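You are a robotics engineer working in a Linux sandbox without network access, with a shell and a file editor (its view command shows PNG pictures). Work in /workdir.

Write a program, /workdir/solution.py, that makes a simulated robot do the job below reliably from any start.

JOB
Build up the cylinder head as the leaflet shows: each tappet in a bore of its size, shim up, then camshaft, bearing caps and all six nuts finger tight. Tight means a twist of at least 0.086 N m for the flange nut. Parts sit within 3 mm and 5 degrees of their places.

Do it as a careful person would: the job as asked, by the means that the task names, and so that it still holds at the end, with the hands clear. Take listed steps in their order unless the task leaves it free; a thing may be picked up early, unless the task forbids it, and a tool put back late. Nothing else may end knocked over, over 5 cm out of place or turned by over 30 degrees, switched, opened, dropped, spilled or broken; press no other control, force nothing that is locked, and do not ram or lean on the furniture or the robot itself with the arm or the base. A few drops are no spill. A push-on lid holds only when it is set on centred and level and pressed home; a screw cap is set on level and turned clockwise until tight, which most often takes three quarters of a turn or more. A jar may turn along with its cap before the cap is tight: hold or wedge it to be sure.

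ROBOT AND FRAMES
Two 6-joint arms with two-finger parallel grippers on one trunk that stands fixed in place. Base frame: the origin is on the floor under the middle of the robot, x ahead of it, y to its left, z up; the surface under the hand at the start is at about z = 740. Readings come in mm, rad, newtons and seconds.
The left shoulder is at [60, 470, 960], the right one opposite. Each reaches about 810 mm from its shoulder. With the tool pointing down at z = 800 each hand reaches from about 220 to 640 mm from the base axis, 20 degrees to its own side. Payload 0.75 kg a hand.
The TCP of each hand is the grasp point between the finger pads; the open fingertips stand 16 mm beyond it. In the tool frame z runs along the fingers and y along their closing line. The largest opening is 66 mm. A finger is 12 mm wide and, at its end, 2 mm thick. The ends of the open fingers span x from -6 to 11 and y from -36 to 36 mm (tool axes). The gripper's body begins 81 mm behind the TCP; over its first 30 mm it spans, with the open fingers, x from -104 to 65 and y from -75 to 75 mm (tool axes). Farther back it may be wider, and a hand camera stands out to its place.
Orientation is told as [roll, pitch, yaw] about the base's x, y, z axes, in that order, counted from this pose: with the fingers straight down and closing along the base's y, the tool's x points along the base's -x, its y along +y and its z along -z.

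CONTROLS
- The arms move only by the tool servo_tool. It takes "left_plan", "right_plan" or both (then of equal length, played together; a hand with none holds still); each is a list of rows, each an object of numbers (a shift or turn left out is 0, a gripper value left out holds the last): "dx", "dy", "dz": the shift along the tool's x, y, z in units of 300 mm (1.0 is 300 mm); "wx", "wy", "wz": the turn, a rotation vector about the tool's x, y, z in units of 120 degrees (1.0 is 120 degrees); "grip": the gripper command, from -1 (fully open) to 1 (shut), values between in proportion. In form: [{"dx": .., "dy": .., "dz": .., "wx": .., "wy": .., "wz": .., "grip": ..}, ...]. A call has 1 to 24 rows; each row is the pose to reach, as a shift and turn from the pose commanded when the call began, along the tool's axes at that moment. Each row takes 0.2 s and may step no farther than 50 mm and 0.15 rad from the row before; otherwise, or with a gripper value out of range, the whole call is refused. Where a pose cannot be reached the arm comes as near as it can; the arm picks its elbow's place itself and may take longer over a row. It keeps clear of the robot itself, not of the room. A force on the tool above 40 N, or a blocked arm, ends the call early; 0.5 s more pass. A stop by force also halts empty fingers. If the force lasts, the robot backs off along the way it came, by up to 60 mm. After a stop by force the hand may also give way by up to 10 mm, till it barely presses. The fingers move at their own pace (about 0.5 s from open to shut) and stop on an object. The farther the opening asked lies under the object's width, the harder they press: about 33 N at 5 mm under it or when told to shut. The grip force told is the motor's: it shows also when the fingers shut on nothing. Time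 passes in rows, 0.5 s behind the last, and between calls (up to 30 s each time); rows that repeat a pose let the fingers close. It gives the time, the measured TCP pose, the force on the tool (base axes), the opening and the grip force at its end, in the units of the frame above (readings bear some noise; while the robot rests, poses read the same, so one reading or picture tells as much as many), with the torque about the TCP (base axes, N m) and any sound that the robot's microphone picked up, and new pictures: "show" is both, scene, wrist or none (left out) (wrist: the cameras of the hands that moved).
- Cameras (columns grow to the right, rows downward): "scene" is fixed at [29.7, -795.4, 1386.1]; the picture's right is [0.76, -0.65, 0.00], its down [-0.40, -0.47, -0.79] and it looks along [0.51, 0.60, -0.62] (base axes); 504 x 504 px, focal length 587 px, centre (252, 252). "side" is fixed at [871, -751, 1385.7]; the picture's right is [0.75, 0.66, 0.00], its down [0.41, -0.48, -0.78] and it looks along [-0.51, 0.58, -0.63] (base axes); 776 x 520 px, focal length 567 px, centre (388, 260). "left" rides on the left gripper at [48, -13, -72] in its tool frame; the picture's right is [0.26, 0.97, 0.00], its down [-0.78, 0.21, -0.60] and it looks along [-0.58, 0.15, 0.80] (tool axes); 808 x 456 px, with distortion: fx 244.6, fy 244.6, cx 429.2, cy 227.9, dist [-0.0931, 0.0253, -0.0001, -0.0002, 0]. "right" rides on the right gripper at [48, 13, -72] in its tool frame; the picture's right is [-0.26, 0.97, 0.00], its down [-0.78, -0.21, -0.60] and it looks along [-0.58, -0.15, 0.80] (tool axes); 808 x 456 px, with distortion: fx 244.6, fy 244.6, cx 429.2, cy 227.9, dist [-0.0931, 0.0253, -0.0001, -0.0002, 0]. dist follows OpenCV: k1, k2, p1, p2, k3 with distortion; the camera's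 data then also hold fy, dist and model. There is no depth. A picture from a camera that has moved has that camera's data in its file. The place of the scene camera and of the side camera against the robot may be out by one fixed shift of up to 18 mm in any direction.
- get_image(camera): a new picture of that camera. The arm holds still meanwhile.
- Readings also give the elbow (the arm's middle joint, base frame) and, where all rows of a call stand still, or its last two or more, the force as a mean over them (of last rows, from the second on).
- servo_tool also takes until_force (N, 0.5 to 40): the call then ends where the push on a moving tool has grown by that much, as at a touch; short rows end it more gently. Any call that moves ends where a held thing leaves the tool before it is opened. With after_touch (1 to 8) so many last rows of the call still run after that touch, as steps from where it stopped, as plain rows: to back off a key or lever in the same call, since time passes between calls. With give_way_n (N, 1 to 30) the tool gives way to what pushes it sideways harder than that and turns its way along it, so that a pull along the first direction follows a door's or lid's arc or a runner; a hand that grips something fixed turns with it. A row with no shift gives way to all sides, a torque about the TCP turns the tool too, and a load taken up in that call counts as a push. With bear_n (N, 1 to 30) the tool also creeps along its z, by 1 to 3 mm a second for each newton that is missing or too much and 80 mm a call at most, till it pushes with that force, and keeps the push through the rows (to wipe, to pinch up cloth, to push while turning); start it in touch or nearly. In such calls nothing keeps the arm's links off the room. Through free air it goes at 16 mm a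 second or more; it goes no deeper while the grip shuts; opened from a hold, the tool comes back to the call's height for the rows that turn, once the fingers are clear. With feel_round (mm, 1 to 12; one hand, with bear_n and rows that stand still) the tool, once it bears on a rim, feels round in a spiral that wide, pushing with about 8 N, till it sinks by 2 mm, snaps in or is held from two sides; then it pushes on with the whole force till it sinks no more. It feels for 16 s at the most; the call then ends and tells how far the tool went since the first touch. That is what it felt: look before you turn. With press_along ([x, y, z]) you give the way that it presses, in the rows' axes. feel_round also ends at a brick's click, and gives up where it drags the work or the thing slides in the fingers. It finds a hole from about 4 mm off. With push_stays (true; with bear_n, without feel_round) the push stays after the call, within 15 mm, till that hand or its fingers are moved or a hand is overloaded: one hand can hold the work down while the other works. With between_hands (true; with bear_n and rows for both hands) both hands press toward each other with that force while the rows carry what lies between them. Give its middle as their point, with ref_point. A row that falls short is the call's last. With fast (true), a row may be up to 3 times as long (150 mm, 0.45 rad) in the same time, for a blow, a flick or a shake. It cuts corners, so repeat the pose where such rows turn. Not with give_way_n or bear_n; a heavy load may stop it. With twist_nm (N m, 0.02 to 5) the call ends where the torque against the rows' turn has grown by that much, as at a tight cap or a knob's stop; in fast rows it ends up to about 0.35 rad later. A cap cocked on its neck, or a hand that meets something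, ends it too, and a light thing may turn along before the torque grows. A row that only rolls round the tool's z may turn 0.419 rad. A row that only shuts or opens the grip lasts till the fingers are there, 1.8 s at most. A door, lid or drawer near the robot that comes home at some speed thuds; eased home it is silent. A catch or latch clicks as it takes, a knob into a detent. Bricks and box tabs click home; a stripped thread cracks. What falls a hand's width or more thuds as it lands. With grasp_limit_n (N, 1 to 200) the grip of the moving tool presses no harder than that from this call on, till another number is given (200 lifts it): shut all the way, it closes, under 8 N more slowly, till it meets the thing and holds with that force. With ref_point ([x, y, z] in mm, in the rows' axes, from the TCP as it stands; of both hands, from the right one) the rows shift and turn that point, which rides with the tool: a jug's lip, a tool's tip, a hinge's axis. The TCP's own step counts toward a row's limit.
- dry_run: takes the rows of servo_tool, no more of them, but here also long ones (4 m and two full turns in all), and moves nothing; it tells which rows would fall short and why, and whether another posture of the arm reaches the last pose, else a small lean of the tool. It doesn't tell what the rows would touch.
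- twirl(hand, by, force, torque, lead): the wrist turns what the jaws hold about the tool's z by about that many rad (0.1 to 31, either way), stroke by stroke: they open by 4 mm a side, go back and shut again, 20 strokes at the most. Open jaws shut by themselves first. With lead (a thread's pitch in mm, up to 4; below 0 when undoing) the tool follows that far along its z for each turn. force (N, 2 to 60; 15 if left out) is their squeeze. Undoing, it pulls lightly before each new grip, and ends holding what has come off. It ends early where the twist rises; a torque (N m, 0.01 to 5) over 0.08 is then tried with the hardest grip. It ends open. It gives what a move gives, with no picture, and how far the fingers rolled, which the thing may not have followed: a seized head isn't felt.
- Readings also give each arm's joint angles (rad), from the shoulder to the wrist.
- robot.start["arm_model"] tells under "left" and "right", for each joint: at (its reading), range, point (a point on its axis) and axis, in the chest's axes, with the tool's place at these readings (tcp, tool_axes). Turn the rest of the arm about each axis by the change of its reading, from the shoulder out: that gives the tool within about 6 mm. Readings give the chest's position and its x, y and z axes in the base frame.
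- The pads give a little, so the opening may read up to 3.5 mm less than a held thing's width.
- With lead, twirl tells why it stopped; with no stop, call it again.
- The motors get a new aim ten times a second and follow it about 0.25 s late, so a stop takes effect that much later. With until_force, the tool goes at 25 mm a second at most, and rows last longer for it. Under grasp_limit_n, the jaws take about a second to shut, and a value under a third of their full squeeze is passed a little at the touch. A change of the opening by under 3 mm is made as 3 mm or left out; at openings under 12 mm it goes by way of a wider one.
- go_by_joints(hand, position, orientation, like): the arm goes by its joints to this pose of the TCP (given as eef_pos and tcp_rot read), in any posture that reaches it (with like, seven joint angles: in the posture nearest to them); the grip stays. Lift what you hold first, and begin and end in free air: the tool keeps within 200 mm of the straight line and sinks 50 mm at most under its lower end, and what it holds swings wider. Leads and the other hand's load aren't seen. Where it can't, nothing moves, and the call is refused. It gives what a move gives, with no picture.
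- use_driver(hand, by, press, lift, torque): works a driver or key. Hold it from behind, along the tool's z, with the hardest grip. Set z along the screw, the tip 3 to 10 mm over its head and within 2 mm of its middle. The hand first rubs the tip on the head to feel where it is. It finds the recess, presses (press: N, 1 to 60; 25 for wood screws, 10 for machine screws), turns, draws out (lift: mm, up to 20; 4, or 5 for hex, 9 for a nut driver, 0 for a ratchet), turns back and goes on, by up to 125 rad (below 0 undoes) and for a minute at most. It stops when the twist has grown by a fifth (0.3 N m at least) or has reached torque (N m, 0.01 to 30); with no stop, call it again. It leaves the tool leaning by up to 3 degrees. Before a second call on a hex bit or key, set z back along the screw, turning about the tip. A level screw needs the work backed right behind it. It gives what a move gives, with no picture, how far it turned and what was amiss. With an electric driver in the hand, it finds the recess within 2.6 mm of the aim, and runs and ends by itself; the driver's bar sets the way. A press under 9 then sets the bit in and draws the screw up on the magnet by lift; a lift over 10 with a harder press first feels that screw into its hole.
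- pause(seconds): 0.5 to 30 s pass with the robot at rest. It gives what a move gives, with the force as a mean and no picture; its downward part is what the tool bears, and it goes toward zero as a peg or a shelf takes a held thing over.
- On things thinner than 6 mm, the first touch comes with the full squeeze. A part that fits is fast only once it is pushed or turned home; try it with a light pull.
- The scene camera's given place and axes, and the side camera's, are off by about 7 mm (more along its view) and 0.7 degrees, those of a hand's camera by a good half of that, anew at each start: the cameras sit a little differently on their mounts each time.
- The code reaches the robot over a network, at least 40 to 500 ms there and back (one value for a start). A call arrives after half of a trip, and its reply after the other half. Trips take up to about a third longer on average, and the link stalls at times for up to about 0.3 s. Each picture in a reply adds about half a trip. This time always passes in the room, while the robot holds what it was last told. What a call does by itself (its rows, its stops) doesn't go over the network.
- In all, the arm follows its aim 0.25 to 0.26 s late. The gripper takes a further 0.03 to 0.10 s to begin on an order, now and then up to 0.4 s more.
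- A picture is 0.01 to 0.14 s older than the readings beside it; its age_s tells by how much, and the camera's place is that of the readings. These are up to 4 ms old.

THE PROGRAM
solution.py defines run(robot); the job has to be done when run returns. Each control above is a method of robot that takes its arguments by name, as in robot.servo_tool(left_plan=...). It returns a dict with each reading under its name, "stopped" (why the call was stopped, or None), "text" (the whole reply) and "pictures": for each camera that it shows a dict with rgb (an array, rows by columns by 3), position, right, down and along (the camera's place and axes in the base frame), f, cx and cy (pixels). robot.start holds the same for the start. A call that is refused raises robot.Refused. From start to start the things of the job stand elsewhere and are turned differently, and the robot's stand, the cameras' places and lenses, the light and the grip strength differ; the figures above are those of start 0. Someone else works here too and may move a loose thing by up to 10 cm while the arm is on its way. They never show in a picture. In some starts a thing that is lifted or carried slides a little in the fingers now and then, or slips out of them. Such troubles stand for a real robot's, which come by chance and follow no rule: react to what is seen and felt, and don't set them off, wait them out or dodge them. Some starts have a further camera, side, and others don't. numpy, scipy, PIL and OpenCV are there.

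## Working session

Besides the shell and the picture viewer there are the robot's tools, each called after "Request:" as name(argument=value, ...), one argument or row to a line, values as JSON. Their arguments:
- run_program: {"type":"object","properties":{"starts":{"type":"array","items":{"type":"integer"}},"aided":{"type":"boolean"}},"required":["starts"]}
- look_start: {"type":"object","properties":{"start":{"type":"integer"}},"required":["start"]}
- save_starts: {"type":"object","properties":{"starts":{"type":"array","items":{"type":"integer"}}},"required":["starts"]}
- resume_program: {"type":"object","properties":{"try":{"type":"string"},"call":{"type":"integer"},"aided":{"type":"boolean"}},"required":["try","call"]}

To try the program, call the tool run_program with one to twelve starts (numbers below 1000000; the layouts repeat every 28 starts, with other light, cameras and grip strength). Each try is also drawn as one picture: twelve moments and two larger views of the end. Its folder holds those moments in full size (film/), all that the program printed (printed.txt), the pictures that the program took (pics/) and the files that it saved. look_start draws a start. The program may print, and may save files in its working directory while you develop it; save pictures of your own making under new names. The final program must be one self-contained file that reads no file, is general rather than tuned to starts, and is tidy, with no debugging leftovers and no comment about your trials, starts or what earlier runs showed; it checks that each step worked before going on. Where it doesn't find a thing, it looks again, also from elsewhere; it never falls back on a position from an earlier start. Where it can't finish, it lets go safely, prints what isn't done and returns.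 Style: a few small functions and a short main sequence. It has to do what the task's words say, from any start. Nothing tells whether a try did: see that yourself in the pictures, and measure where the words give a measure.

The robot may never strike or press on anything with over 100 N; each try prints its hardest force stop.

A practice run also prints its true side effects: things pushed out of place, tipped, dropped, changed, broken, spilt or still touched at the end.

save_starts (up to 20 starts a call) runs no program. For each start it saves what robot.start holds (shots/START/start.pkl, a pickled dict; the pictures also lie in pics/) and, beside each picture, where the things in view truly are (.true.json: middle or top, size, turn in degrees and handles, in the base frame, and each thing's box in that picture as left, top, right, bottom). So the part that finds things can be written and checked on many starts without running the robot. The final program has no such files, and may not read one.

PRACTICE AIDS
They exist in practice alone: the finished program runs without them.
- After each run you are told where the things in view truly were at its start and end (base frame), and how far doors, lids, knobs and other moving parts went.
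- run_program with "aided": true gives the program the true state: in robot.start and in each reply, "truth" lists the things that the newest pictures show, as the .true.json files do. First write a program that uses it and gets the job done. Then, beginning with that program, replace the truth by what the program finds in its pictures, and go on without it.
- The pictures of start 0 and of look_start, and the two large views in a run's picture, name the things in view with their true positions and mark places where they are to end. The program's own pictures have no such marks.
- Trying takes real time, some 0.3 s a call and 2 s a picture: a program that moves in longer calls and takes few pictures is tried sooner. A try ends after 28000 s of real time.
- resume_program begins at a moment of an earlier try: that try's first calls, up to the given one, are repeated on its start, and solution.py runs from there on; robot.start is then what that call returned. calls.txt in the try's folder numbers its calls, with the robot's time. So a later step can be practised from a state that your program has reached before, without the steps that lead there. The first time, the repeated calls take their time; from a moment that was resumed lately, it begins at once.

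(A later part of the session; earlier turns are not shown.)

```bash
cd /workdir; wc -l src/*.py dev/*.py; cat src/1_geometry.py src/2_shapes.py
```

```text
    84 src/1_geometry.py
   259 src/2_shapes.py
   131 src/3_vision.py
   274 src/4_arm.py
    62 src/5_parts.py
   129 src/6_plan.py
   326 src/7_job.py
    48 dev/base.py
    12 dev/build.py
    30 dev/bundle.py
    16 dev/cal1.py
    34 dev/cal2.py
  1345 dev/core.py
    79 dev/dbg.py
    56 dev/feas.py
    31 dev/fingerfit.py
    21 dev/geo.py
    66 dev/headfit.py
    19 dev/kin.py
     0 dev/lab.py
    35 dev/layouts.py
    30 dev/m1.py
    40 dev/m2.py
    21 dev/m3.py
    27 dev/m4.py
    14 dev/mosaic.py
    43 dev/p1.py
   111 dev/vis.py
    27 dev/x1.py
    14 dev/x2.py
    21 dev/x3.py
    20 dev/x4.py
    19 dev/x5.py
    19 dev/x6.py
    19 dev/x7.py
    18 dev/x8.py
     9 dev/x9.py
    34 dev/xarm.py
    11 dev/y1.py
    16 dev/zoom.py
  3570 total
"""Builds up the cylinder head: tappets, camshaft, bearing caps and nuts.

The hand cameras match the edges of simple models of the parts. The bolted head
serves as a gauge by which both arms learn the errors of their joints.
Lengths are in mm and angles in rad; a pose is a 4 x 4 matrix.
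"""
import itertools
from collections import namedtuple

import cv2
import numpy as np
from scipy.spatial.transform import Rotation

X, Y, Z = np.eye(3)
DEG = np.pi / 180
DOWN = np.diag([-1.0, 1.0, -1.0, 1.0])


class Trouble(Exception):
    """A step that did not work."""


# ---------------------------------------------------------------- geometry

def length(v):
    return np.linalg.norm(v, axis=-1)


def unit(v):
    return v / (length(v)[..., None] + 1e-12)


def pose(rotation, position):
    result = np.eye(4)
    result[:3, :3], result[:3, 3] = rotation, position
    return result


def shift(vector):
    return pose(np.eye(3), vector)


def turn(vector):
    return pose(cv2.Rodrigues(np.array(vector, float))[0], 0)


def from_six(six):
    return shift(six[3:]) @ turn(six[:3])


def to_six(frame):
    return np.r_[Rotation.from_matrix(frame[:3, :3]).as_rotvec(), frame[:3, 3]]


def inverse(frame):
    return pose(frame[:3, :3].T, -frame[:3, :3].T @ frame[:3, 3])


def carried(frame, points):
    """Where the points lie that ride with a frame, or with each of many frames."""
    origin = frame[:3, 3] if frame.ndim == 2 else frame[:, None, :3, 3]
    return np.asarray(points, float) @ np.swapaxes(frame[..., :3, :3], -1, -2) + origin


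def heading(frame):
    return np.arctan2(frame[1, 0], frame[0, 0])


def lean(frame):
    return np.arccos(np.clip(frame[..., 2, 2], -1, 1))


def upright(position, yaw=0.0):
    return shift(position) @ turn(yaw * Z)


def raised(frame, height):
    return shift(height * Z) @ frame


def pointing(azimuth, tilt, skew=0.0):
    """Tool axes with the fingers down, then swung out towards the azimuth by the tilt."""
    return turn(azimuth * Z) @ turn(skew * X) @ turn(-tilt * Y) @ DOWN


# ---------------------------------------------------------------- models

def brightness(rgb):
    return rgb @ np.float32([0.45, 0.45, 0.1])


def whiteness(rgb):
    return rgb.min(2)


def warmth(rgb):
    return rgb[..., 0] - 0.6 * rgb[..., 2]


def shade(rgb):
    return 16 * np.sqrt(rgb.max(2))


def woodiness(rgb):
    return np.clip(rgb[..., 0] - rgb[..., 2], -20, 60)


def not_black(rgb):
    return np.minimum(rgb.max(2), 130)


class Shape:
    """The edges that a thing shows in a picture, and the solids that it is made of.

    An edge sample holds: point, tangent, way into its face, the face's normal, and
    whether that face is brighter (1), darker (-1) or either (0) than what lies beyond.
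    """

    def __init__(self, colour=brightness):
        self.colour = colour
        self.edges, self.outlines, self.blocks, self.rods, self.pits = [], [], [], [], []
        self.low, self.high = np.full(3, np.inf), np.full(3, -np.inf)

    def line(self, start, end, inward, normal, sign, count):
        start, end = np.array(start, float), np.array(end, float)
        for part in (np.arange(count) + 0.5) / count:
            self.edges.append(np.r_[start + part * (end - start), unit(end - start), inward, normal, sign])

    def ring(self, centre, radius, sign, count, axis=Z):
        first = np.cross(Y, axis)
        for angle in np.arange(count) * 2 * np.pi / count:
            out = first * np.cos(angle) + np.cross(axis, first) * np.sin(angle)
            self.edges.append(np.r_[centre + radius * out, np.cross(axis, out), -out, axis, sign])

    def box(self, corner, opposite):
        low, high = np.minimum(corner, opposite), np.maximum(corner, opposite)
        self.blocks.append((np.r_[np.eye(3), -np.eye(3)], np.r_[high, -low]))
        self.low, self.high = np.minimum(self.low, low), np.maximum(self.high, high)

    def rod(self, start, end, radius, sign=0, counts=None):
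        """A cylinder; counts tells how many samples its sides and its two ends get."""
        start, end = np.array(start, float), np.array(end, float)
        self.rods.append((start, end, radius))
        girth = radius * (1 - unit(end - start))
        self.low, self.high = np.minimum(self.low, start - girth), np.maximum(self.high, end + girth)
        if counts:
            self.outlines.append((start, end, radius, sign, counts))

    def skin(self):
        """Points on the box that encloses the thing."""
        ticks = [np.linspace(low, high, 2 + int((high - low) / 20)) for low, high in zip(self.low, self.high)]
        return np.array(list(itertools.product(*ticks)))

    def samples(self, eye):
        rows = [np.reshape(self.edges, (-1, 13))]
        for start, end, radius, sign, counts in self.outlines:
            axis = unit(end - start)
            along = (eye - start) @ axis
            across = eye - start - along * axis
            front = unit(across)
            side = np.cross(axis, front)
            limit = np.arccos(min(radius / (length(across) + 1e-6), 1))
            parts = (np.arange(counts[0])[:, None] + 0.5) / max(counts[0], 1)
            for way in (-1, 1):
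                out = front * np.cos(limit) + way * side * np.sin(limit)
                rows.append(np.c_[start + parts * (end - start) + radius * out,
                                  np.tile(np.r_[axis, -out, front, sign], (counts[0], 1))])
            for centre, count, inward in ((start, counts[1], axis), (end, counts[2], -axis)):
                parts = (2 * np.arange(count)[:, None] + 1) / max(count, 1) - 1
                facing = (eye - centre) @ inward < 0
                angles = np.pi + parts * (np.pi - limit) if facing else parts * limit
                out = front * np.cos(angles) + side * np.sin(angles)
                rows.append(np.c_[centre + radius * out, np.cross(axis, out), -out if facing else 0 * out + inward,
                                  np.tile(np.r_[unit(eye - centre), sign], (count, 1))])
        return np.vstack(rows)

    def hides(self, points, eye, margin=-0.3):
        """Which points the solids hide from the eye."""
        rays = eye - points + 1e-9
        hidden, sunk = np.zeros((2, len(points)), bool)
        for centre, radius in self.pits:
            rise = (centre[2] - points[:, 2]) / rays[:, 2]
            inside = (length((points - centre)[:, :2]) < radius + 0.1) & (rise > 1e-4)
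            hidden |= inside & (length((points + rise[:, None] * rays - centre)[:, :2]) > radius - 1)
            sunk |= inside
        for index, (normals, limits) in enumerate(self.blocks):
            speed = rays @ normals.T
            cross = (limits + margin - points @ normals.T) / speed
            enter, leave = np.where(speed < 0, cross, 0).max(1), np.where(speed > 0, cross, 1).min(1)
            hidden |= (leave > np.maximum(enter, 0)) & ~(sunk & (index == 0))
        for start, end, radius in self.rods:
            axis = unit(end - start)
            along, speed = (points - start) @ axis, rays @ axis
            ends = np.array([-margin - along, length(end - start) + margin - along]) / speed
            enter, leave = np.maximum(ends.min(0), 0), np.minimum(ends.max(0), 1)
            off, drift = points - start - along[:, None] * axis, rays - speed[:, None] * axis
            nearest = np.clip(-(off * drift).sum(1) / ((drift ** 2).sum(1) + 1e-9), enter, leave)
            hidden |= (leave > enter) & (length(off + nearest[:, None] * drift) < radius + margin)
        return hidden

    def distance(self, points):
        """How far each point lies from the solids."""
        gaps = [length(np.maximum(points @ normals.T - limits, 0)) for normals, limits in self.blocks]
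        for start, end, radius in self.rods:
            axis = unit(end - start)
            along = (points - start) @ axis
            across = length(points - start - along[..., None] * axis) - radius
            gaps.append(np.hypot(np.maximum(across, 0), np.maximum(np.maximum(-along, along - length(end - start)), 0)))
        return np.min(gaps, axis=0)


BENCH, TRAY_FLOOR, PLATE, DECK = 740.0, 744.0, 751.0, 814.0
SADDLES, STUD_SIDE, BORE_SIDE = (-92.0, 0.0, 92.0), 23.0, 26.1
SADDLE_TOP, STUD_TOP, BORE_DEPTH = 28.9, 61.3, 15.3
FINGERTIP = 16.8


def head_shape():
    """Origin in the middle of the deck, x towards the sprocket end."""
    shape = Shape()
    shape.box([-146.3, -59.6, BENCH - DECK], [146.3, 59.6, 0])
    for way in (-1, 1):
        shape.line([way * 146.3, -50, 0], [way * 146.3, 50, 0], -way * X, Z, 1, 20)
        shape.line([-146.3, way * 59.6, 4.3], [146.3, way * 59.6, 4.3], -way * Y, Z, 1, 40)
        shape.box([-146.3, way * 52.6, 0], [146.3, way * 59.6, 4.3])
        for along in (-119.1, -101.1, 101.1, 119.1):
            shape.ring(np.array([along, way * 74, -58.7]), 4.9, 1, 6)
    for saddle in SADDLES:
        for along, radius in ((saddle + BORE_SIDE, 16.9), (saddle - BORE_SIDE, 14.65)):
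            shape.ring(along * X, radius, -1, 32)
            shape.ring(along * X - BORE_DEPTH * Z, 8.4, -1, 16)
            shape.pits.append((along * X, radius))
        shape.box([saddle - 8, -31.7, 0], [saddle + 8, 31.7, SADDLE_TOP - 12.2])
        for way in (-1, 1):
            face, end, top = saddle + way * 7.75, way * 31.7, SADDLE_TOP
            shape.box([saddle - 8, way * 9.8, 0], [saddle + 8, end, top])
            shape.rod([saddle, way * STUD_SIDE, top], [saddle, way * STUD_SIDE, STUD_TOP], 3.65, -1, (8, 4, 6))
            shape.line([face, -31.7, 0], [face, 31.7, 0], Z, way * X, -1, 12)
            shape.line([saddle - 7, end, 0], [saddle + 7, end, 0], Z, way * Y, -1, 4)
            shape.line([saddle - 7, end, top], [saddle + 7, end, top], -Z, way * Y, -1, 4)
            shape.line([saddle - 7, way * 12.2, top], [saddle + 7, way * 12.2, top], way * Y, Z, 1, 4)
            for side in (-1, 1):
                shape.line([face, side * 12.2, top], [face, side * 31.7, top], -Z, way * X, -1, 5)
                shape.line([face, side * 31.7, 0], [face, side * 31.7, top], -side * Y, way * X, 0, 5)
    return shape


def finger_shape(opening):
    """Both fingers in the tool frame; each is a wedge that widens away from its tip."""
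    shape = Shape(not_black)
    shape.low, shape.high = np.array([-30, -80, -90]), np.array([30, 80, FINGERTIP])
    for way in (-1, 1):
        inner = opening / 2 + 0.15
        tip = np.array([0, way * inner, FINGERTIP])
        far, near = np.array([-0.36, way * 0.099, -1]), np.array([0.21, way * 0.412, -1])
        shape.line(tip + 7.1 * X, tip - 0.8 * X, -Z, -Z, -1, 8)
        shape.line(tip - 1.53 * X + far, tip - 1.53 * X + 50 * far, X, X - Z, -1, 24)
        corner = tip + [7.8, way * 2.88, 0]
        shape.line(corner + near, corner + 33 * near, -X, -X - Z, -1, 24)
        normals = unit(np.array([Z, [1, 0, 0.21], [-1, 0, 0.36], [0, -way, -0.099], [0, way, 0.412]]))
        shape.blocks.append((normals, (normals * [tip, corner, tip - 1.53 * X, tip, corner]).sum(1)))
    return shape


def tappet_shape(radius, shim):
    shape = Shape(whiteness)
    shape.rod(0 * Z, 27 * Z, radius)
    shape.ring(27 * Z, radius, 1, 36)
    shape.ring(27 * Z, shim, -1, 36)
    return shape


def cap_shape():
    shape = Shape(whiteness)
    shape.box([-7.9, -31.85, 0], [7.9, 31.85, 20])
    for way in (-1, 1):
        shape.line([way * 7.9, -31, 20], [way * 7.9, 31, 20], -way * X, Z, 1, 20)
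        shape.line([-7, way * 31.85, 20], [7, way * 31.85, 20], -way * Y, Z, 1, 8)
        shape.ring(np.array([0, way * STUD_SIDE, 20]), 4.45, -1, 16)
    return shape


def nut_shape():
    shape = Shape(warmth)
    shape.rod(0 * Z, 12 * Z, 6.6)
    shape.ring(12 * Z, 4.08, -1, 30)
    for side in range(6):
        out, along = turn(side * 60 * DEG * Z)[:3, :2].T
        shape.line(6.66 * out - 3.2 * along + 12 * Z, 6.66 * out + 3.2 * along + 12 * Z, -out, Z, 1, 5)
    return shape


def camshaft_shape():
    """Origin in the middle journal, x towards the sprocket, the outer lobes' noses up."""
    shape = Shape(shade)
    shape.rod(-133.3 * X, 173.7 * X, 12, 0, (40, 0, 0))
    lobes = [saddle + way * BORE_SIDE for saddle in SADDLES for way in (-1, 1)]
    for lobe, roll in zip(lobes, (0, 120, 120, -120, -120, 0)):
        nose = turn(roll * DEG * X)[:3, 2]
        for out, radius, count in ((0, 15.9, 10), (9, 11.2, 8), (17.3, 6.2, 6)):
            shape.rod((lobe - 6) * X + out * nose, (lobe + 6) * X + out * nose, radius, -1, (3, count, count))
        for way in (-1, 1):
            shape.ring((lobe + 6 * way) * X, 12, 1, 20, way * X)
    for collar in (81, 103):
        shape.rod((collar - 1.5) * X, (collar + 1.5) * X, 15.5)
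    shape.rod(157.7 * X, 167 * X, 28, -1, (2, 20, 20))
    return shape


def cradle_shape():
    """Origin in the middle of the plate's top."""
    shape = Shape(woodiness)
    shape.box([-114.5, -27.5, BENCH - PLATE], [114.5, 27.5, 0])
    for way in (-1, 1):
        shape.line([-114, way * 27.5, 0], [114, way * 27.5, 0], -way * Y, Z, 1, 30)
        shape.line([way * 114.5, -27, 0], [way * 114.5, 27, 0], -way * X, Z, 1, 16)
    for post in (-92, 46):
        shape.box([post - 5.5, -25, 0], [post + 5.5, 25, 30])
    return shape


def beam_shape():
    """The beam that carries the arms, in the base frame."""
    shape = Shape()
    shape.box([-150, -650, BENCH], [205, 650, 915])
    return shape


def gripper_points(closed, opening):
    """Points on the skin of the hand, with the fingers anywhere between the two openings."""
    points = []
    for back in (0, 2, 5, 9, 14, 20, 26, 33, 40, 47, 54, 61, 70, 80):
        thin = -1.5 - 0.36 * min(back, 60), 7.8 + 0.21 * min(back, 60) + 8 * (48 < back < 70)
        wide = np.linspace(closed / 2 + 0.1 * back, opening / 2 + 2.3 + 0.41 * min(back, 48), 2 + (back > 5))
        points += itertools.product(np.linspace(*thin, 3 + back // 30), [*wide, *-wide], [FINGERTIP - back])
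    points += itertools.product((-22, 25), np.linspace(-77, 77, 11), (-81, -100))
    points += itertools.product((-30, 30), (-35, 35), (-130, -165, -200))
    bumps = (47, -80), (57, -70), (66, -80), (57, -90), (35, -80), (-50, -112), (-75, -102), (-104, -90), (-124, -125)
    return np.array(points + [(x, y, z) for x, z in bumps for y in (-24, -8, 8, 24)])


HEAD, CRADLE, BEAM = head_shape(), cradle_shape(), beam_shape()
```

```bash
cd /workdir; cat src/3_vision.py
```

```text
# ---------------------------------------------------------------- vision

class View:
    """A picture with its camera's pose and the things (shape, pose) that may block its sight."""

    def __init__(self, picture, camera, blinds=()):
        self.rgb, self.camera, self.blinds = picture["rgb"], camera, list(blinds)
        self.focal = np.array([picture["f"], picture.get("fy", picture["f"])])
        self.centre = np.array([picture["cx"], picture["cy"]]) - 0.5
        self.lens = picture.get("dist", np.zeros(5))
        self.size = np.array(self.rgb.shape[1::-1])
        self.cache = {}

    def pixels(self, points):
        """Where points of the base frame appear; far outside if they are out of sight."""
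        local = carried(inverse(self.camera), points)
        flat = local[..., :2] / np.maximum(local[..., 2:], 1)
        square = (flat ** 2).sum(-1, keepdims=True)
        flat = flat * (1 + square * (self.lens[0] + square * self.lens[1]))
        return np.where((local[..., 2:] > 15) & (square < 4.4), flat * self.focal + self.centre, -99)

    def grey(self, colour):
        if colour not in self.cache:
            self.cache[colour] = cv2.GaussianBlur(colour(self.rgb.astype(np.float32)), (0, 0), 0.6)
        return self.cache[colour]

    def slopes(self, colour, blur):
        """The way in which the picture gets brighter, with strong edges all counted alike."""
        if (colour, blur) not in self.cache:
            grey = cv2.GaussianBlur(self.grey(colour), (0, 0), blur)
            slopes = np.dstack([cv2.Sobel(grey, -1, 1, 0), cv2.Sobel(grey, -1, 0, 1)]) * (blur / 3.2)
            slopes /= length(slopes)[..., None] + 25
            self.cache[colour, blur] = np.pad(slopes[1:-1, 1:-1], ((1, 1), (1, 1), (0, 0)))
        return self.cache[colour, blur]

    def shows(self, points, own=None):
        """Which points are in the picture and not behind anything but their own shape."""
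        pixels = self.pixels(points)
        seen = ((pixels > 3) & (pixels < self.size - 4)).all(1)
        for shape, frame in self.blinds:
            local = carried(inverse(frame), np.r_[points[seen], self.camera[None, :3, 3]])
            if shape is not own and np.all((local.max(0) > shape.low) & (local.min(0) < shape.high)):
                seen[seen] = ~shape.hides(local[:-1], local[-1], 0.5)
        return seen

    def edges(self, shape, frame, blind=True):
        """The visible samples: points, pixels, the way to the brighter side, and whether that is known."""
        eye = carried(inverse(frame), self.camera[:3, 3])
        rows = shape.samples(eye)
        rows = rows[(unit(eye - rows[:, :3]) * rows[:, 9:12]).sum(1) > 0.08]
        if shape.colour is not not_black:
            rows = rows[~shape.hides(rows[:, :3], eye)]
        if blind:
            rows = rows[self.shows(carried(frame, rows[:, :3]), shape)]
        pixels, along, inward = (self.pixels(carried(frame, rows[:, :3] + 0.1 * step))
                                 for step in (0, rows[:, 3:6], rows[:, 6:9]))
        normals = unit((along - pixels)[:, ::-1] * [-1, 1])
        flipped = ((inward - pixels) * normals).sum(1) * np.where(rows[:, 12] < 0, -1, 1) < 0
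        return rows[:, :3], pixels, np.where(flipped[:, None], -normals, normals), rows[:, 12] != 0


def seek(grey, pixels, normals, signed, reach):
    """How far along its normal each sample's edge lies in the picture, and how strong it is."""
    steps = np.arange(-reach - 1, reach + 1.01, 0.5)
    profile = 0
    for aside in (-1, 0, 1):
        spots = (pixels + aside * normals[:, ::-1] * [-1, 1])[:, None] + steps[:, None] * normals[:, None]
        profile += cv2.remap(grey, spots.astype(np.float32), None, cv2.INTER_LINEAR, borderMode=cv2.BORDER_REPLICATE) / 3
    rise = profile[:, 2:] - profile[:, :-2]
    rise = np.where(signed[:, None], rise, np.abs(rise))
    before, middle, after, steps = rise[:, :-2], rise[:, 1:-1], rise[:, 2:], steps[2:-2]
    peaks = (middle >= after) & (middle > before) & (middle > 4)
    merit = peaks * np.sqrt(np.abs(middle)) * np.exp(-0.7 * (steps / reach) ** 2)
    top = np.arange(len(pixels)), merit.argmax(1)
    bend = np.minimum(before[top] - 2 * middle[top] + after[top], -1e-6)
    return steps[top[1]] + np.clip((before[top] - after[top]) / bend, -1, 1) / 4, middle[top] * peaks[top]


Match = namedtuple("Match", "count share frame")


def fit(sights, guess, spread, reaches=(6, 4, 3, 2, 2), pivot=np.eye(4)):
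    """Moves a pose till the edges lie on those of the pictures; sights are pairs (view, shape).

    spread tells how far it may turn about and shift along the pivot's axes, which ride with the shape.
    """
    start, drift, stiffness = guess @ pivot, np.zeros(6), np.diag(0.5 / np.square(spread))
    for reach in reaches:
        frames = start @ [from_six(drift + way) for way in np.eye(7, 6, -1) * 1e-4] @ inverse(pivot)
        rows = []
        for view, shape in sights:
            points, pixels, normals, signed = view.edges(shape, frames[0])
            if len(points) < 8:
                return Match(0, 0.0, guess)
            rates = ((view.pixels(carried(frames[1:], points)) - pixels) * normals).sum(2) * 1e4
            rows.append(np.r_[seek(view.grey(shape.colour), pixels, normals, signed, reach), rates])
        (gaps, strength), rates = np.split(np.hstack(rows), [2])
        step = np.zeros(6)
        for _ in range(6):
            trusted = rates * np.minimum(strength / 20, 1) / (1 + ((gaps - step @ rates) * 4 / reach) ** 2)
            step = np.linalg.solve(trusted @ rates.T + stiffness, trusted @ gaps - stiffness @ drift)
        drift = drift + step
    found = (strength > 6) & (np.abs(gaps - step @ rates) < 1)
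    return Match(found.sum(), found.mean(), start @ from_six(drift) @ inverse(pivot))


def sweep(view, shape, frames, span, step, spread, tries):
    """Shifts these poses over a level grid and fits the shape where it matches best; the best comes first."""
    ticks = np.arange(-span, span + 0.1, step)
    grid = np.stack(np.meshgrid(ticks, ticks, [0]), -1)[:, :, 0]
    pitch = step * view.focal[0] / length(frames[0][:3, 3] - view.camera[:3, 3])
    slopes, merits = view.slopes(shape.colour, round(np.clip(0.6 * pitch, 1, 3), 1)), []
    for frame in frames:
        points, _, normals, signed = view.edges(shape, frame, blind=False)
        chosen = np.flatnonzero(signed)[::1 + signed.sum() // 64]
        merit = np.zeros(grid.shape[:2])
        for point, normal in zip(carried(frame, points[chosen]), normals[chosen]):
            rise = cv2.remap(slopes, view.pixels(point + grid).astype(np.float32), None, cv2.INTER_LINEAR) @ normal
            merit += rise * np.abs(rise) / len(chosen)
        merits.append(merit)
    merit, which = np.max(merits, axis=0), np.argmax(merits, axis=0)
    peaks = np.argwhere((merit >= cv2.dilate(merit, np.ones((5, 5)))) & (merit > 0))
    peaks = sorted(map(tuple, peaks), key=lambda peak: -merit[peak])[:tries]
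    reaches = (int(1.5 * pitch) + 3, 4, 3, 2, 2)
    matches = [fit([(view, shape)], shift(grid[peak]) @ frames[which[peak]], spread, reaches) for peak in peaks]
    return sorted(matches, key=lambda match: -match.count) or [Match(0, 0.0, frames[0])]


def best(matches):
    return max(matches, key=lambda match: match.count)
```

```bash
cd /workdir; cat src/4_arm.py
```

```text
# ---------------------------------------------------------------- arms

UPPER_ARM, FOREARM, HAND = np.array([59.55, 0.0, 300.0]), 300.0, 199.8
EASY_REACH, FULL_REACH = 585.0, 600.0
JOINT_AXES = (Z, Y, Y, Z, Y, Z)
LOWEST = np.array([-2.9, -1.7, 0.42, -2.9, 0.25, -2.9])
HIGHEST = np.array([2.9, 1.21, 3.0, 2.9, 2.1, 2.9])
SAG = np.array([0.0, -0.024, -0.007, 0.0, -0.002, 0.0])
FRICTION = np.array([0.003, 0.021, 0.010, 0.005, 0.006, 0.005])
STIFFNESS = np.array([80e3, 80e3, 80e3, 12e3, 12e3, 12e3])
OFFSET_SPREAD = np.array([1.5, 0.6, 0.8, 3.0, 1.5, 2.5]) * DEG


def links(shoulder, angles):
    """The frames of the six joints, and last that of the tool."""
    frames = [shift(shoulder)]
    for angle, axis, arm in zip(angles, JOINT_AXES, (0, 0, UPPER_ARM, 0, FOREARM * Z, 0)):
        frames.append(frames[-1] @ shift(arm) @ turn(angle * axis))
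    return frames[1:] + [frames[-1] @ shift(HAND * Z)]


def joint_rates(shoulder, angles, point):
    """How the tool turns and how its point shifts with each joint."""
    frames = links(shoulder, angles)
    axes = np.array([frame[:3, :3] @ axis for frame, axis in zip(frames, JOINT_AXES)])
    return np.c_[axes, np.cross(axes, [point - frame[:3, 3] for frame in frames[:6]])].T


def joint_angles(shoulder, tool):
    """The joint angles for one tool pose or many; the elbow comes out straight where it is out of reach."""
    wrist = tool[..., :3, 3] - HAND * tool[..., :3, 2] - shoulder
    upper, crank = length(UPPER_ARM), np.arctan2(UPPER_ARM[0], UPPER_ARM[2])
    bend = np.arccos(np.clip((length(wrist) ** 2 - upper ** 2 - FOREARM ** 2) / (2 * upper * FOREARM), -1, 1))
    waist = np.arctan2(wrist[..., 1], wrist[..., 0])
    lift = (np.arctan2(length(wrist[..., :2]), wrist[..., 2])
            - np.arctan2(FOREARM * np.sin(bend), upper + FOREARM * np.cos(bend)) - crank)
    forearm = Rotation.from_euler("ZY", np.stack([waist, lift + bend + crank], -1))
    rest = forearm.inv().as_matrix() @ tool[..., :3, :3]
    return np.stack([waist, lift, bend + crank, np.arctan2(rest[..., 1, 2], rest[..., 0, 2]), lean(rest),
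                     np.arctan2(rest[..., 2, 1], -rest[..., 2, 0])], -1)


def camera_pose(picture):
    axes = np.transpose([picture["right"], picture["down"], picture["along"]])
    return pose(Rotation.from_matrix(axes).as_matrix(), picture["position"])


class Arm:
    """One arm. Its poses are true ones: the readings, corrected by the joints' learnt offsets."""

    def __init__(self, robot, side):
        self.robot, self.side = robot, side
        self.way = 1 if side == "left" else -1
        self.shoulder = np.array([60.0, 470.0 * self.way, 960.0])
        self.offsets, self.weight = np.zeros(6), 0.0
        self.load = self.grasp = None
        self.parking = shift([330, 430 * self.way, 1030]) @ pointing(0, 20 * DEG)
        self.read(robot.start)
        self.command, self.astray = self.reading, True
        self.mount = inverse(self.reading) @ camera_pose(robot.start["pictures"][side])

    def read(self, reply):
        rotation = Rotation.from_euler("xyz", reply[self.side + "_tcp_rot"]).as_matrix()
        self.reading = pose(rotation, reply[self.side + "_eef_pos"]) @ DOWN
        self.motors = joint_angles(self.shoulder, self.reading)
        self.opening = reply[self.side + "_grip_width"]
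        self.reply = reply
        if self.load:
            self.load.frame = self.tool @ inverse(self.grasp)

    @property
    def tool(self):
        return links(self.shoulder, self.motors + self.offsets)[-1]

    @property
    def lag(self):
        return joint_angles(self.shoulder, self.command) - self.motors

    def motors_for(self, tool):
        return joint_angles(self.shoulder, tool) - self.offsets

    def room(self, tool):
        """How far the joints stay from their limits in this pose; below zero it is out of reach."""
        motors = self.motors_for(tool)
        return np.minimum(motors - LOWEST, HIGHEST - motors).min(-1)

    def drawn_in(self, tool, reach=FULL_REACH):
        """The pose, brought as much nearer to the shoulder as the wrist needs to be within that reach."""
        wrist = tool[:3, 3] - HAND * tool[:3, 2] - self.shoulder
        excess = length(wrist[:2]) - np.sqrt(reach ** 2 - wrist[2] ** 2)
        return shift(-max(excess, 0) * unit(wrist * [1, 1, 0])) @ tool

    def sag(self, motors):
        """By how much each joint's command has to lead it to bear the arm and its load."""
        point = links(self.shoulder, motors)[-1][:3, 3]
        return SAG + self.weight * joint_rates(self.shoulder, motors, point)[5] / STIFFNESS

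    def send(self, commands, openings=None):
        """Plays a row for each commanded pose, and more rows where a step is too long."""
        plan, last = [], self.command
        for command, opening in zip(commands, openings or itertools.repeat(None)):
            step = to_six(inverse(last) @ command)
            count = 1 + int(max(length(step[:3]) / 0.145, length(step[3:]) / 48))
            plan += [(last @ from_six(step * (index + 1) / count), opening) for index in range(count)]
            last = command
        while plan:
            rows = []
            for frame, opening in plan[:24]:
                step = to_six(inverse(self.command) @ frame) / np.repeat([120 * DEG, 300], 3)
                rows.append(dict(zip(("wx", "wy", "wz", "dx", "dy", "dz"), step.tolist())))
                if opening is not None:
                    rows[-1]["grip"] = float(np.clip(1 - opening / 33, -1, 1))
            self.read(self.robot.servo_tool(**{self.side + "_plan": rows}))
            self.command, plan = frame, plan[24:]
            trace("send", self.side, len(rows), "at", self.tool[:3, 3].round(1), "e", (self.lag * 1000).round(), "w", self.opening, "F", self.reply[self.side + "_wrist_force"], self.reply["stopped"] or "", level=2) #D
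            if self.reply["stopped"]:
                self.command, self.astray = self.reading, True
                raise Trouble(self.reply["stopped"])

    def follow(self, path, openings=None):
        """Runs through motor angles; each command leads its joint by what gravity and friction take."""
        if np.any(path < LOWEST - 0.4) or np.any(path > HIGHEST + 0.4):
            raise Trouble("the way is out of reach")
        path = np.clip(path, LOWEST - 0.08, HIGHEST + [0.08, 0, 0.08, 0.08, 0.08, 0.08])
        commands, way = [], 0
        for motors, step in zip(path, np.diff([self.motors, *path], axis=0)):
            way = np.clip(step / 0.001, -1, 1) if step.any() else way
            commands.append(links(self.shoulder, motors + self.sag(motors) + way * FRICTION)[-1])
        self.send(commands, openings)

    def arc(self, start, end):
        """The motor angles on the way from one pose to another when all joints turn evenly."""
        start, end = self.motors_for(start), self.motors_for(end)
        count = 1 + int(max(np.abs(end - start) / [0.07, 0.07, 0.1, 0.12, 0.12, 0.13]))
        return np.linspace(start, end, count + 1)[1:]

    def line(self, start, end, pace):
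        """The motor angles on the straight way from one pose to another, so many mm apart."""
        step = to_six(inverse(start) @ end)
        count = 1 + int(max(length(step[3:]), 200 * length(step[:3])) / pace)
        parts = np.linspace(0, 1, count + 1)[1:]
        return self.motors_for(np.array([self.drawn_in(start @ from_six(step * part)) for part in parts]))

    def swing(self, tool):
        self.follow(self.arc(self.tool, tool))

    def slide(self, tool, pace=6.0):
        self.follow(self.line(self.tool, tool, pace))

    def jump(self, tool):
        """Goes to a pose by the robot's own means, after which the commanded pose is known."""
        target = links(self.shoulder, self.motors_for(tool))[-1]
        angles = Rotation.from_matrix((target @ DOWN)[:3, :3]).as_euler("xyz")
        like = np.insert(self.motors_for(tool) * np.where([1, 0, 0, 1, 0, 1], -self.way, 1), 2, 0)
        self.read(self.robot.go_by_joints(hand=self.side, position=target[:3, 3].tolist(),
                                          orientation=angles.tolist(), like=like.tolist()))
        self.astray = bool(self.reply["stopped"])
        self.command = self.reading if self.astray else target

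    def grip(self, opening, rows=1):
        self.send([self.command] * rows, [opening] * rows)

    def let_go(self, opening):
        """Stops pressing and bearing, then opens the fingers."""
        self.load, self.weight = None, 0.0
        self.follow(np.array([self.motors] * 4), [None, None, opening, opening])

    def slack(self):
        """The lags between which the joints stick."""
        sag = self.sag(self.motors)
        return np.array([np.minimum(sag - FRICTION, self.lag), np.maximum(sag + FRICTION, self.lag)])

    def nudge(self, miss, point, slack):
        """Shifts a point of the tool by a little, taking up the slack, which is put right by what happens."""
        rates = joint_rates(self.shoulder, self.motors + self.offsets, carried(self.tool, point))
        response, step, before = np.linalg.inv(rates)[:, 3:], np.zeros(3), self.motors
        for _ in range(20):
            lag = self.lag + response @ step
            step += 0.5 * (miss - rates[3:] @ (lag - np.clip(lag, *slack)))
        self.send([shift(step * min(1, (4 + length(miss)) / length(step))) @ self.command] * 2)
        slack[0] = np.where(self.motors < before - 0.001, self.lag, np.minimum(slack[0], self.lag))
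        slack[1] = np.where(self.motors > before + 0.001, self.lag, np.maximum(slack[1], self.lag))

    def centre(self, goal, point, within):
        """Brings a point of the tool over the goal."""
        slack = self.slack()
        for _ in range(8):
            miss = goal - carried(self.tool, point)
            trace("centre", miss, level=1) #D
            if length(miss[:2]) < within or miss[2] > 4:
                break
            self.nudge(np.minimum(np.maximum(miss, [-9, -9, -2]), [9, 9, 0]), point, slack)

    def lower(self, goal, point, guided=0.0):
        """Lowers a point of the tool to the goal, or till it rests on something; gives the height that is left.

        It steers towards the goal except over the last stretch, where the part is guided.
        """
        slack, push, height = self.slack(), 0.0, carried(self.tool, point)[2] - goal[2]
        while height > 0.5 and push < 9:
            free = height > guided - 1.5
            step = min(height, 2 if height > guided - 4 else 5)
            miss = np.clip(goal - carried(self.tool, point), -2, 2) * free
            self.nudge(np.r_[miss[:2], -step], point, slack)
            before, height = height, carried(self.tool, point)[2] - goal[2]
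            push = max(push + step - (before - height), 0) if before - height < 0.6 * step else push / 2
            trace("lower", carried(self.tool, point) - goal, "push", float(push), level=1) #D
        return height

    def bearing(self, point):
        return np.arctan2(*(point - self.shoulder)[1::-1])

    def vantage(self, target, distance, tilt=25 * DEG, swerve=0.0, spin=0.0):
        """A pose that shows the target from that far, or from as near as the arm reaches."""
        for lower in np.arange(0, 1, 0.05):
            tool = pointing(self.bearing(target) + swerve, tilt - lower) @ turn(spin * Z)
            tool = shift(target - carried(tool, self.mount[:3, 3] + distance * unit(Z - 0.3 * X))) @ tool
            tool = self.drawn_in(tool, EASY_REACH)
            if self.room(tool) > 0.05:
                return tool
        raise Trouble("no place to look from")

    def view(self):
        picture = self.robot.get_image(camera=self.side)["pictures"][self.side]
        return View(picture, self.tool @ self.mount, [(finger_shape(self.opening), self.tool)])

    def find_mount(self):
        """Learns how the camera sits on the hand from the outlines of the fingers."""
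        sights = []
        for opening in (30, 66):
            self.grip(opening, 2)
            view = self.view()
            view.camera, view.blinds = self.mount, []
            sights.append((view, finger_shape(self.opening)))
        match = best(fit(sights, shift(offset), [0.01, 0.01, 0.01, 4, 4, 4], (16, 8, 4, 2, 2))
                     for offset in 4 * np.r_[np.eye(3), -np.eye(3)])
        trace("mount", self.side, to_six(match.frame), match[:2]) #D
        self.mount = inverse(match.frame) @ self.mount


class Gauge:
    """Finds the head's place and the offsets of both arms' joints from all sights of the head."""

    def __init__(self, arms, head):
        self.arms, self.head, self.sights = arms, head, []

    def add(self, arm, seen):
        self.sights.append((arm, arm.motors, inverse(arm.tool) @ seen))
        for _ in range(3 if len(self.sights) < 12 else 1):
            self.refine()

    def refine(self):
        stiffness = 1 / np.r_[OFFSET_SPREAD, OFFSET_SPREAD, 1, 300, 300, 3] ** 2
        matrix = np.diag(stiffness)
        pull = -stiffness * np.r_[self.arms[0].offsets, self.arms[1].offsets, 0, 0, 0, self.head[2, 3] - DECK]
        for arm, motors, seen in self.sights:
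            tool = links(arm.shoulder, motors + arm.offsets)[-1]
            point, error = tool[:3, 3], self.head @ inverse(tool @ seen)
            miss = np.r_[to_six(error)[:3], carried(error, point) - point]
            rates, first = np.zeros((6, 16)), 6 * self.arms.index(arm)
            rates[:, first:first + 6] = joint_rates(arm.shoulder, motors + arm.offsets, point)
            rates[:, 12] = -np.r_[Z, np.cross(Z, point - self.head[:3, 3])]
            rates[3:, 13:] = -np.eye(3)
            weights = 1 / (np.repeat([0.15 * DEG, 0.5], 3) * max(1, length(seen[:3, 3]) / 150)) ** 2
            if len(self.sights) > 8:
                weights /= 1 + miss ** 2 @ weights / 30
            matrix += rates.T * weights @ rates
            pull += rates.T * weights @ miss
        step = np.linalg.solve(matrix, pull)
        for arm, change in zip(self.arms, (step[:6], step[6:12])):
            arm.offsets = arm.offsets + change
        self.head = upright(self.head[:3, 3] + step[13:], heading(self.head) + step[12])
```

```bash
cd /workdir; cat src/5_parts.py src/6_plan.py
```

```text
# ---------------------------------------------------------------- parts

PAD = np.array([3.0, 0.0, 13.0])

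Hold = namedtuple("Hold", "tool width cost")
Kind = namedtuple("Kind", "name shape spins holds rests entry aim leeway")
Rest = namedtuple("Rest", "frame yaws step")
Seat = namedtuple("Seat", "kind frame")


def spins(count):
    return np.array([turn(2 * np.pi * index / count * Z) for index in range(count)])


def pinches(width, lowest, azimuth=0.0, middle=0.0, cost=0.0):
    """Holds from above at all tilts, with the fingertips that far over the part's foot."""
    holds = []
    for tilt in np.arange(-40, 71, 5):
        tool = shift(middle) @ pointing(azimuth, tilt * DEG) @ shift(-PAD)
        tool = raised(tool, lowest - carried(tool, [[7.8, 0, FINGERTIP], [-1.5, 0, FINGERTIP]])[:, 2].min())
        holds.append(Hold(tool, width, cost + abs(tilt) / 400 + max(tilt - 20, 0) / 100))
    return holds


def lobe_holds():
    """Holds on the lobe at the camshaft's balance point; best along its nose or square to it."""
    holds = []
    for roll, azimuth, tilt in itertools.product(range(-180, 180, 10), (0, np.pi), range(-30, 36, 5)):
        askew = (roll + 30) * DEG
        ahead, behind = np.maximum(np.array([17.3, -17.3]) * np.cos(askew) + 6.2, 15.9)
        depth = np.clip(17.3 * np.sin(askew) - 1, 3.5, 7)
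        lobe = shift(BORE_SIDE * X) @ turn(roll * DEG * X) @ shift([0, (ahead - behind) / 2, -depth])
        holds.append(Hold(lobe @ pointing(azimuth, tilt * DEG) @ shift(-PAD), ahead + behind,
                          abs(tilt) / 150 + abs(np.sin(2 * askew)) / 5))
    return holds


def tappet(name, radius, shim):
    holds = pinches(2 * radius, 16) + pinches(2 * radius, 20, cost=0.3)
    return Kind(name, tappet_shape(radius, shim), spins(72), holds, [Rest(np.eye(4), [0], 3)], BORE_DEPTH, 9, 3.5)


LARGE, SMALL = tappet("large tappet", 16.25, 13.75), tappet("small tappet", 14, 11.2)
CAMSHAFT = Kind("camshaft", camshaft_shape(), spins(1), lobe_holds(),
                [Rest(shift(height * Z), np.arange(0, 360, 6) * DEG, 6) for height in (38, 21)], 14, 1.5, 3)
CAP = Kind("bearing cap", cap_shape(), spins(2),
           sum((pinches(15.8, 10, np.pi / 2, -back * Y, back / 200) for back in (0, 12, 24)), []),
           [Rest(np.eye(4), np.arange(0, 180, 12) * DEG, 3.5)], 32.4, 2, 26)
NUT = Kind("flange nut", nut_shape(), spins(6), pinches(13.3, 3.2), [Rest(np.eye(4), [0, 20 * DEG, 40 * DEG], 2)], 12.4, 7, 2.5)
KINDS = LARGE, SMALL, CAMSHAFT, CAP, NUT

SEATS = ([Seat(LARGE, shift([saddle + BORE_SIDE, 0, -BORE_DEPTH])) for saddle in SADDLES]
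         + [Seat(SMALL, shift([saddle - BORE_SIDE, 0, -BORE_DEPTH])) for saddle in SADDLES]
         + [Seat(CAMSHAFT, shift(SADDLE_TOP * Z))]
         + [Seat(CAP, shift([saddle, 0, SADDLE_TOP])) for saddle in SADDLES]
         + [Seat(NUT, shift([saddle, way * STUD_SIDE, SADDLE_TOP + 20])) for way in (-1, 1) for saddle in SADDLES])


class Part:
    def __init__(self, kind, frame):
        self.kind, self.frame, self.origin, self.seated = kind, frame, frame, False

# ---------------------------------------------------------------- planning

Move = namedtuple("Move", "merit arm hold goals seat")
NEVER = -99.0


class Scene:
    """What is known of the bench, and which ways of moving a part it leaves free."""

    def __init__(self, arms, head):
        self.arms, self.head, self.cradle, self.parts = arms, head, None, []

    def things(self, without=None):
        fixtures = [(HEAD, self.head), (BEAM, np.eye(4))] + [(CRADLE, self.cradle)] * (self.cradle is not None)
        return fixtures + [(part.kind.shape, part.frame) for part in self.parts if part is not without]

    def missing(self, kind):
        return sum(seat.kind is kind for seat in SEATS) - sum(part.kind is kind for part in self.parts)

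    def clearance(self, tools, points, without, enough):
        """For each pose, how near these points of the tool come to anything."""
        spots = carried(tools, points)
        gaps = np.minimum(spots[..., 2] - BENCH + 1 - np.clip(-points[:, 2] / 8, 0, 12), enough).ravel()
        spots = spots.reshape(-1, 3)
        for shape, frame in self.things(without):
            corners, near = carried(frame, shape.skin()), np.arange(len(spots))
            for axis in (2, 1, 0):
                low, high, values = corners[:, axis].min(), corners[:, axis].max(), spots[near, axis]
                near = near[(values > low - enough) & (values < high + enough)]
            if len(near):
                gaps[near] = np.minimum(gaps[near], shape.distance(carried(inverse(frame), spots[near])))
        return gaps.reshape(len(tools), -1).min(1)

    def widest(self, tool, width, part):
        """How far the fingers may open round a part."""
        return next((opening for opening in np.minimum(width + np.array([16, 12, 8]), 66)
                     if self.clearance(tool[None], gripper_points(width, opening), part, 3)[0] > 1.5), width + 5)

    def ease(self, arm, tools, width, part):
        """How well the arm can hold something that wide in each pose; about 1 is well."""
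        room = np.minimum(arm.room(tools), arm.room(raised(tools, 40)))
        ease, fits = np.zeros(len(tools)), room > 0
        if fits.any():
            gap = self.clearance(tools[fits], gripper_points(width, width + 5), part, 2.8)
            ease[fits] = np.minimum(room[fits] / 0.15, (gap - 0.3) / 2.5)
        return np.where(ease > 0, ease + np.minimum(room, 0.6) / 8, NEVER)

    def holds_at(self, arm, part, frames):
        """The ease of every hold on the part, were it in each of these poses and spun the best way."""
        poses = (frames[:, None] @ part.kind.spins).reshape(-1, 4, 4)
        return np.transpose([self.ease(arm, poses @ hold.tool, hold.width, part).reshape(len(frames), -1).max(1)
                             for hold in part.kind.holds])

    def goals(self, seat, cramped):
        """The poses in which a part may be let go at its seat, each with a cost."""
        frame = raised(self.head @ seat.frame, seat.kind.aim)
        if seat.kind is CAMSHAFT:
            return [(frame @ turn(roll * DEG * X), abs(roll) / 120) for roll in (0, 120, -120)]
        if seat.kind is NUT:
            return [(frame @ spin, 0) for spin in spins(36)[:6]]
        leaning = itertools.product((7, 14, 21), (-45, 0, 45)) if cramped and seat.kind is not CAP else ()
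        mouth = shift(frame[:3, 3] + (BORE_DEPTH + 2 - seat.kind.aim) * Z)
        return [(frame, 0)] + [(mouth @ turn(azimuth * DEG * Z) @ turn(-tilt * DEG * Y) @ shift(-4 * Z), 0.3 + tilt / 30)
                               for tilt, azimuth in leaning]

    def relays(self, part):
        """Poses in which a part can be put down, to be taken again in another way."""
        frames = []
        if part.kind in (LARGE, SMALL, NUT):
            frames += [self.head @ shift([along, side, 0]) for along in (-126, -46, 46, 126) for side in (-33, 33)]
        if part.kind in (CAP, NUT) and self.cradle is not None:
            frames += [self.cradle @ shift(along * X) for along in (-46, -23, 0)]
        others = [other.frame[:3, 3] for other in self.parts if other is not part and not other.seated]
        frames = [frame for frame in frames if all(length(frame[:3, 3] - other) > 45 for other in others)]
        yaws = spins(36)[:max(36 // len(part.kind.spins), 1)]
        return np.reshape([frame @ yaw for frame in frames for yaw in yaws], (-1, 4, 4))

    def plan(self, part, seat):
        """The best next move of a part: to its seat, or to a place from which it can get there."""
        costs = np.array([hold.cost for hold in part.kind.holds])
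        picks = np.array([self.holds_at(arm, part, part.frame[None]) for arm in self.arms])
        for cramped in (False, True):
            goals = self.goals(seat, cramped)
            frames, extras = map(np.array, zip(*goals))
            places = np.array([(self.holds_at(arm, part, frames) - extras[:, None]).max(0, keepdims=True)
                               for arm in self.arms])
            if (places - costs).max() > 0.3:
                break

        def merits(one, other):
            return np.minimum(one, other) + (one + other) / 8 - costs

        direct = merits(picks, places)
        side, _, hold = np.unravel_index(direct.argmax(), direct.shape)
        move = Move(direct.max(), self.arms[side], part.kind.holds[hold], goals, seat)
        relays = self.relays(part)
        if move.merit < 0.7 and len(relays):
            stops = np.array([self.holds_at(arm, part, relays) for arm in self.arms])
            first, second = merits(picks, stops), merits(stops, places).max((0, 2), keepdims=True)
            both = np.minimum(first, second) + (first + second) / 20 - 0.5
            side, relay, hold = np.unravel_index(both.argmax(), both.shape)
            if both.max() > move.merit:
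                move = Move(both.max(), self.arms[side], part.kind.holds[hold], [(relays[relay], 0)], None)
        if move.merit < NEVER / 2:
            raise Trouble(f"no way to bring the {part.kind.name} to its place")
        return move

    def choose_pose(self, arm, part, goals, grasp, width):
        """Of these poses of a part and their spins, the best for an arm that holds it so."""
        poses = np.concatenate([frame @ part.kind.spins for frame, _ in goals])
        merits = self.ease(arm, poses @ grasp, width, part) - np.repeat([cost for _, cost in goals], len(part.kind.spins))
        if merits.max() < NEVER / 2:
            raise Trouble(f"no room for the hand with the {part.kind.name}")
        return poses[merits.argmax()]

    def plan_strokes(self, nut):
        """The arm, the hold and the azimuth at which a clockwise sixth of a turn begins."""
        choices = []
        for arm, hold in itertools.product(self.arms, NUT.holds):
            ease = np.minimum(*(self.ease(arm, shift(nut.frame[:3, 3] - drop * Z) @ spins(72) @ hold.tool, 18, nut)
                                for drop in (0, NUT.aim)))
            ease = np.min([np.roll(ease, back) for back in range(13)], axis=0)
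            choices.append((ease.max() - hold.cost, arm, hold, ease.argmax() * 5 * DEG))
        merit, *choice = max(choices, key=lambda choice: choice[0])
        trace("strokes merit", float(merit)) #D
        if merit < NEVER / 2:
            raise Trouble("no room to turn the nut")
        return choice
```

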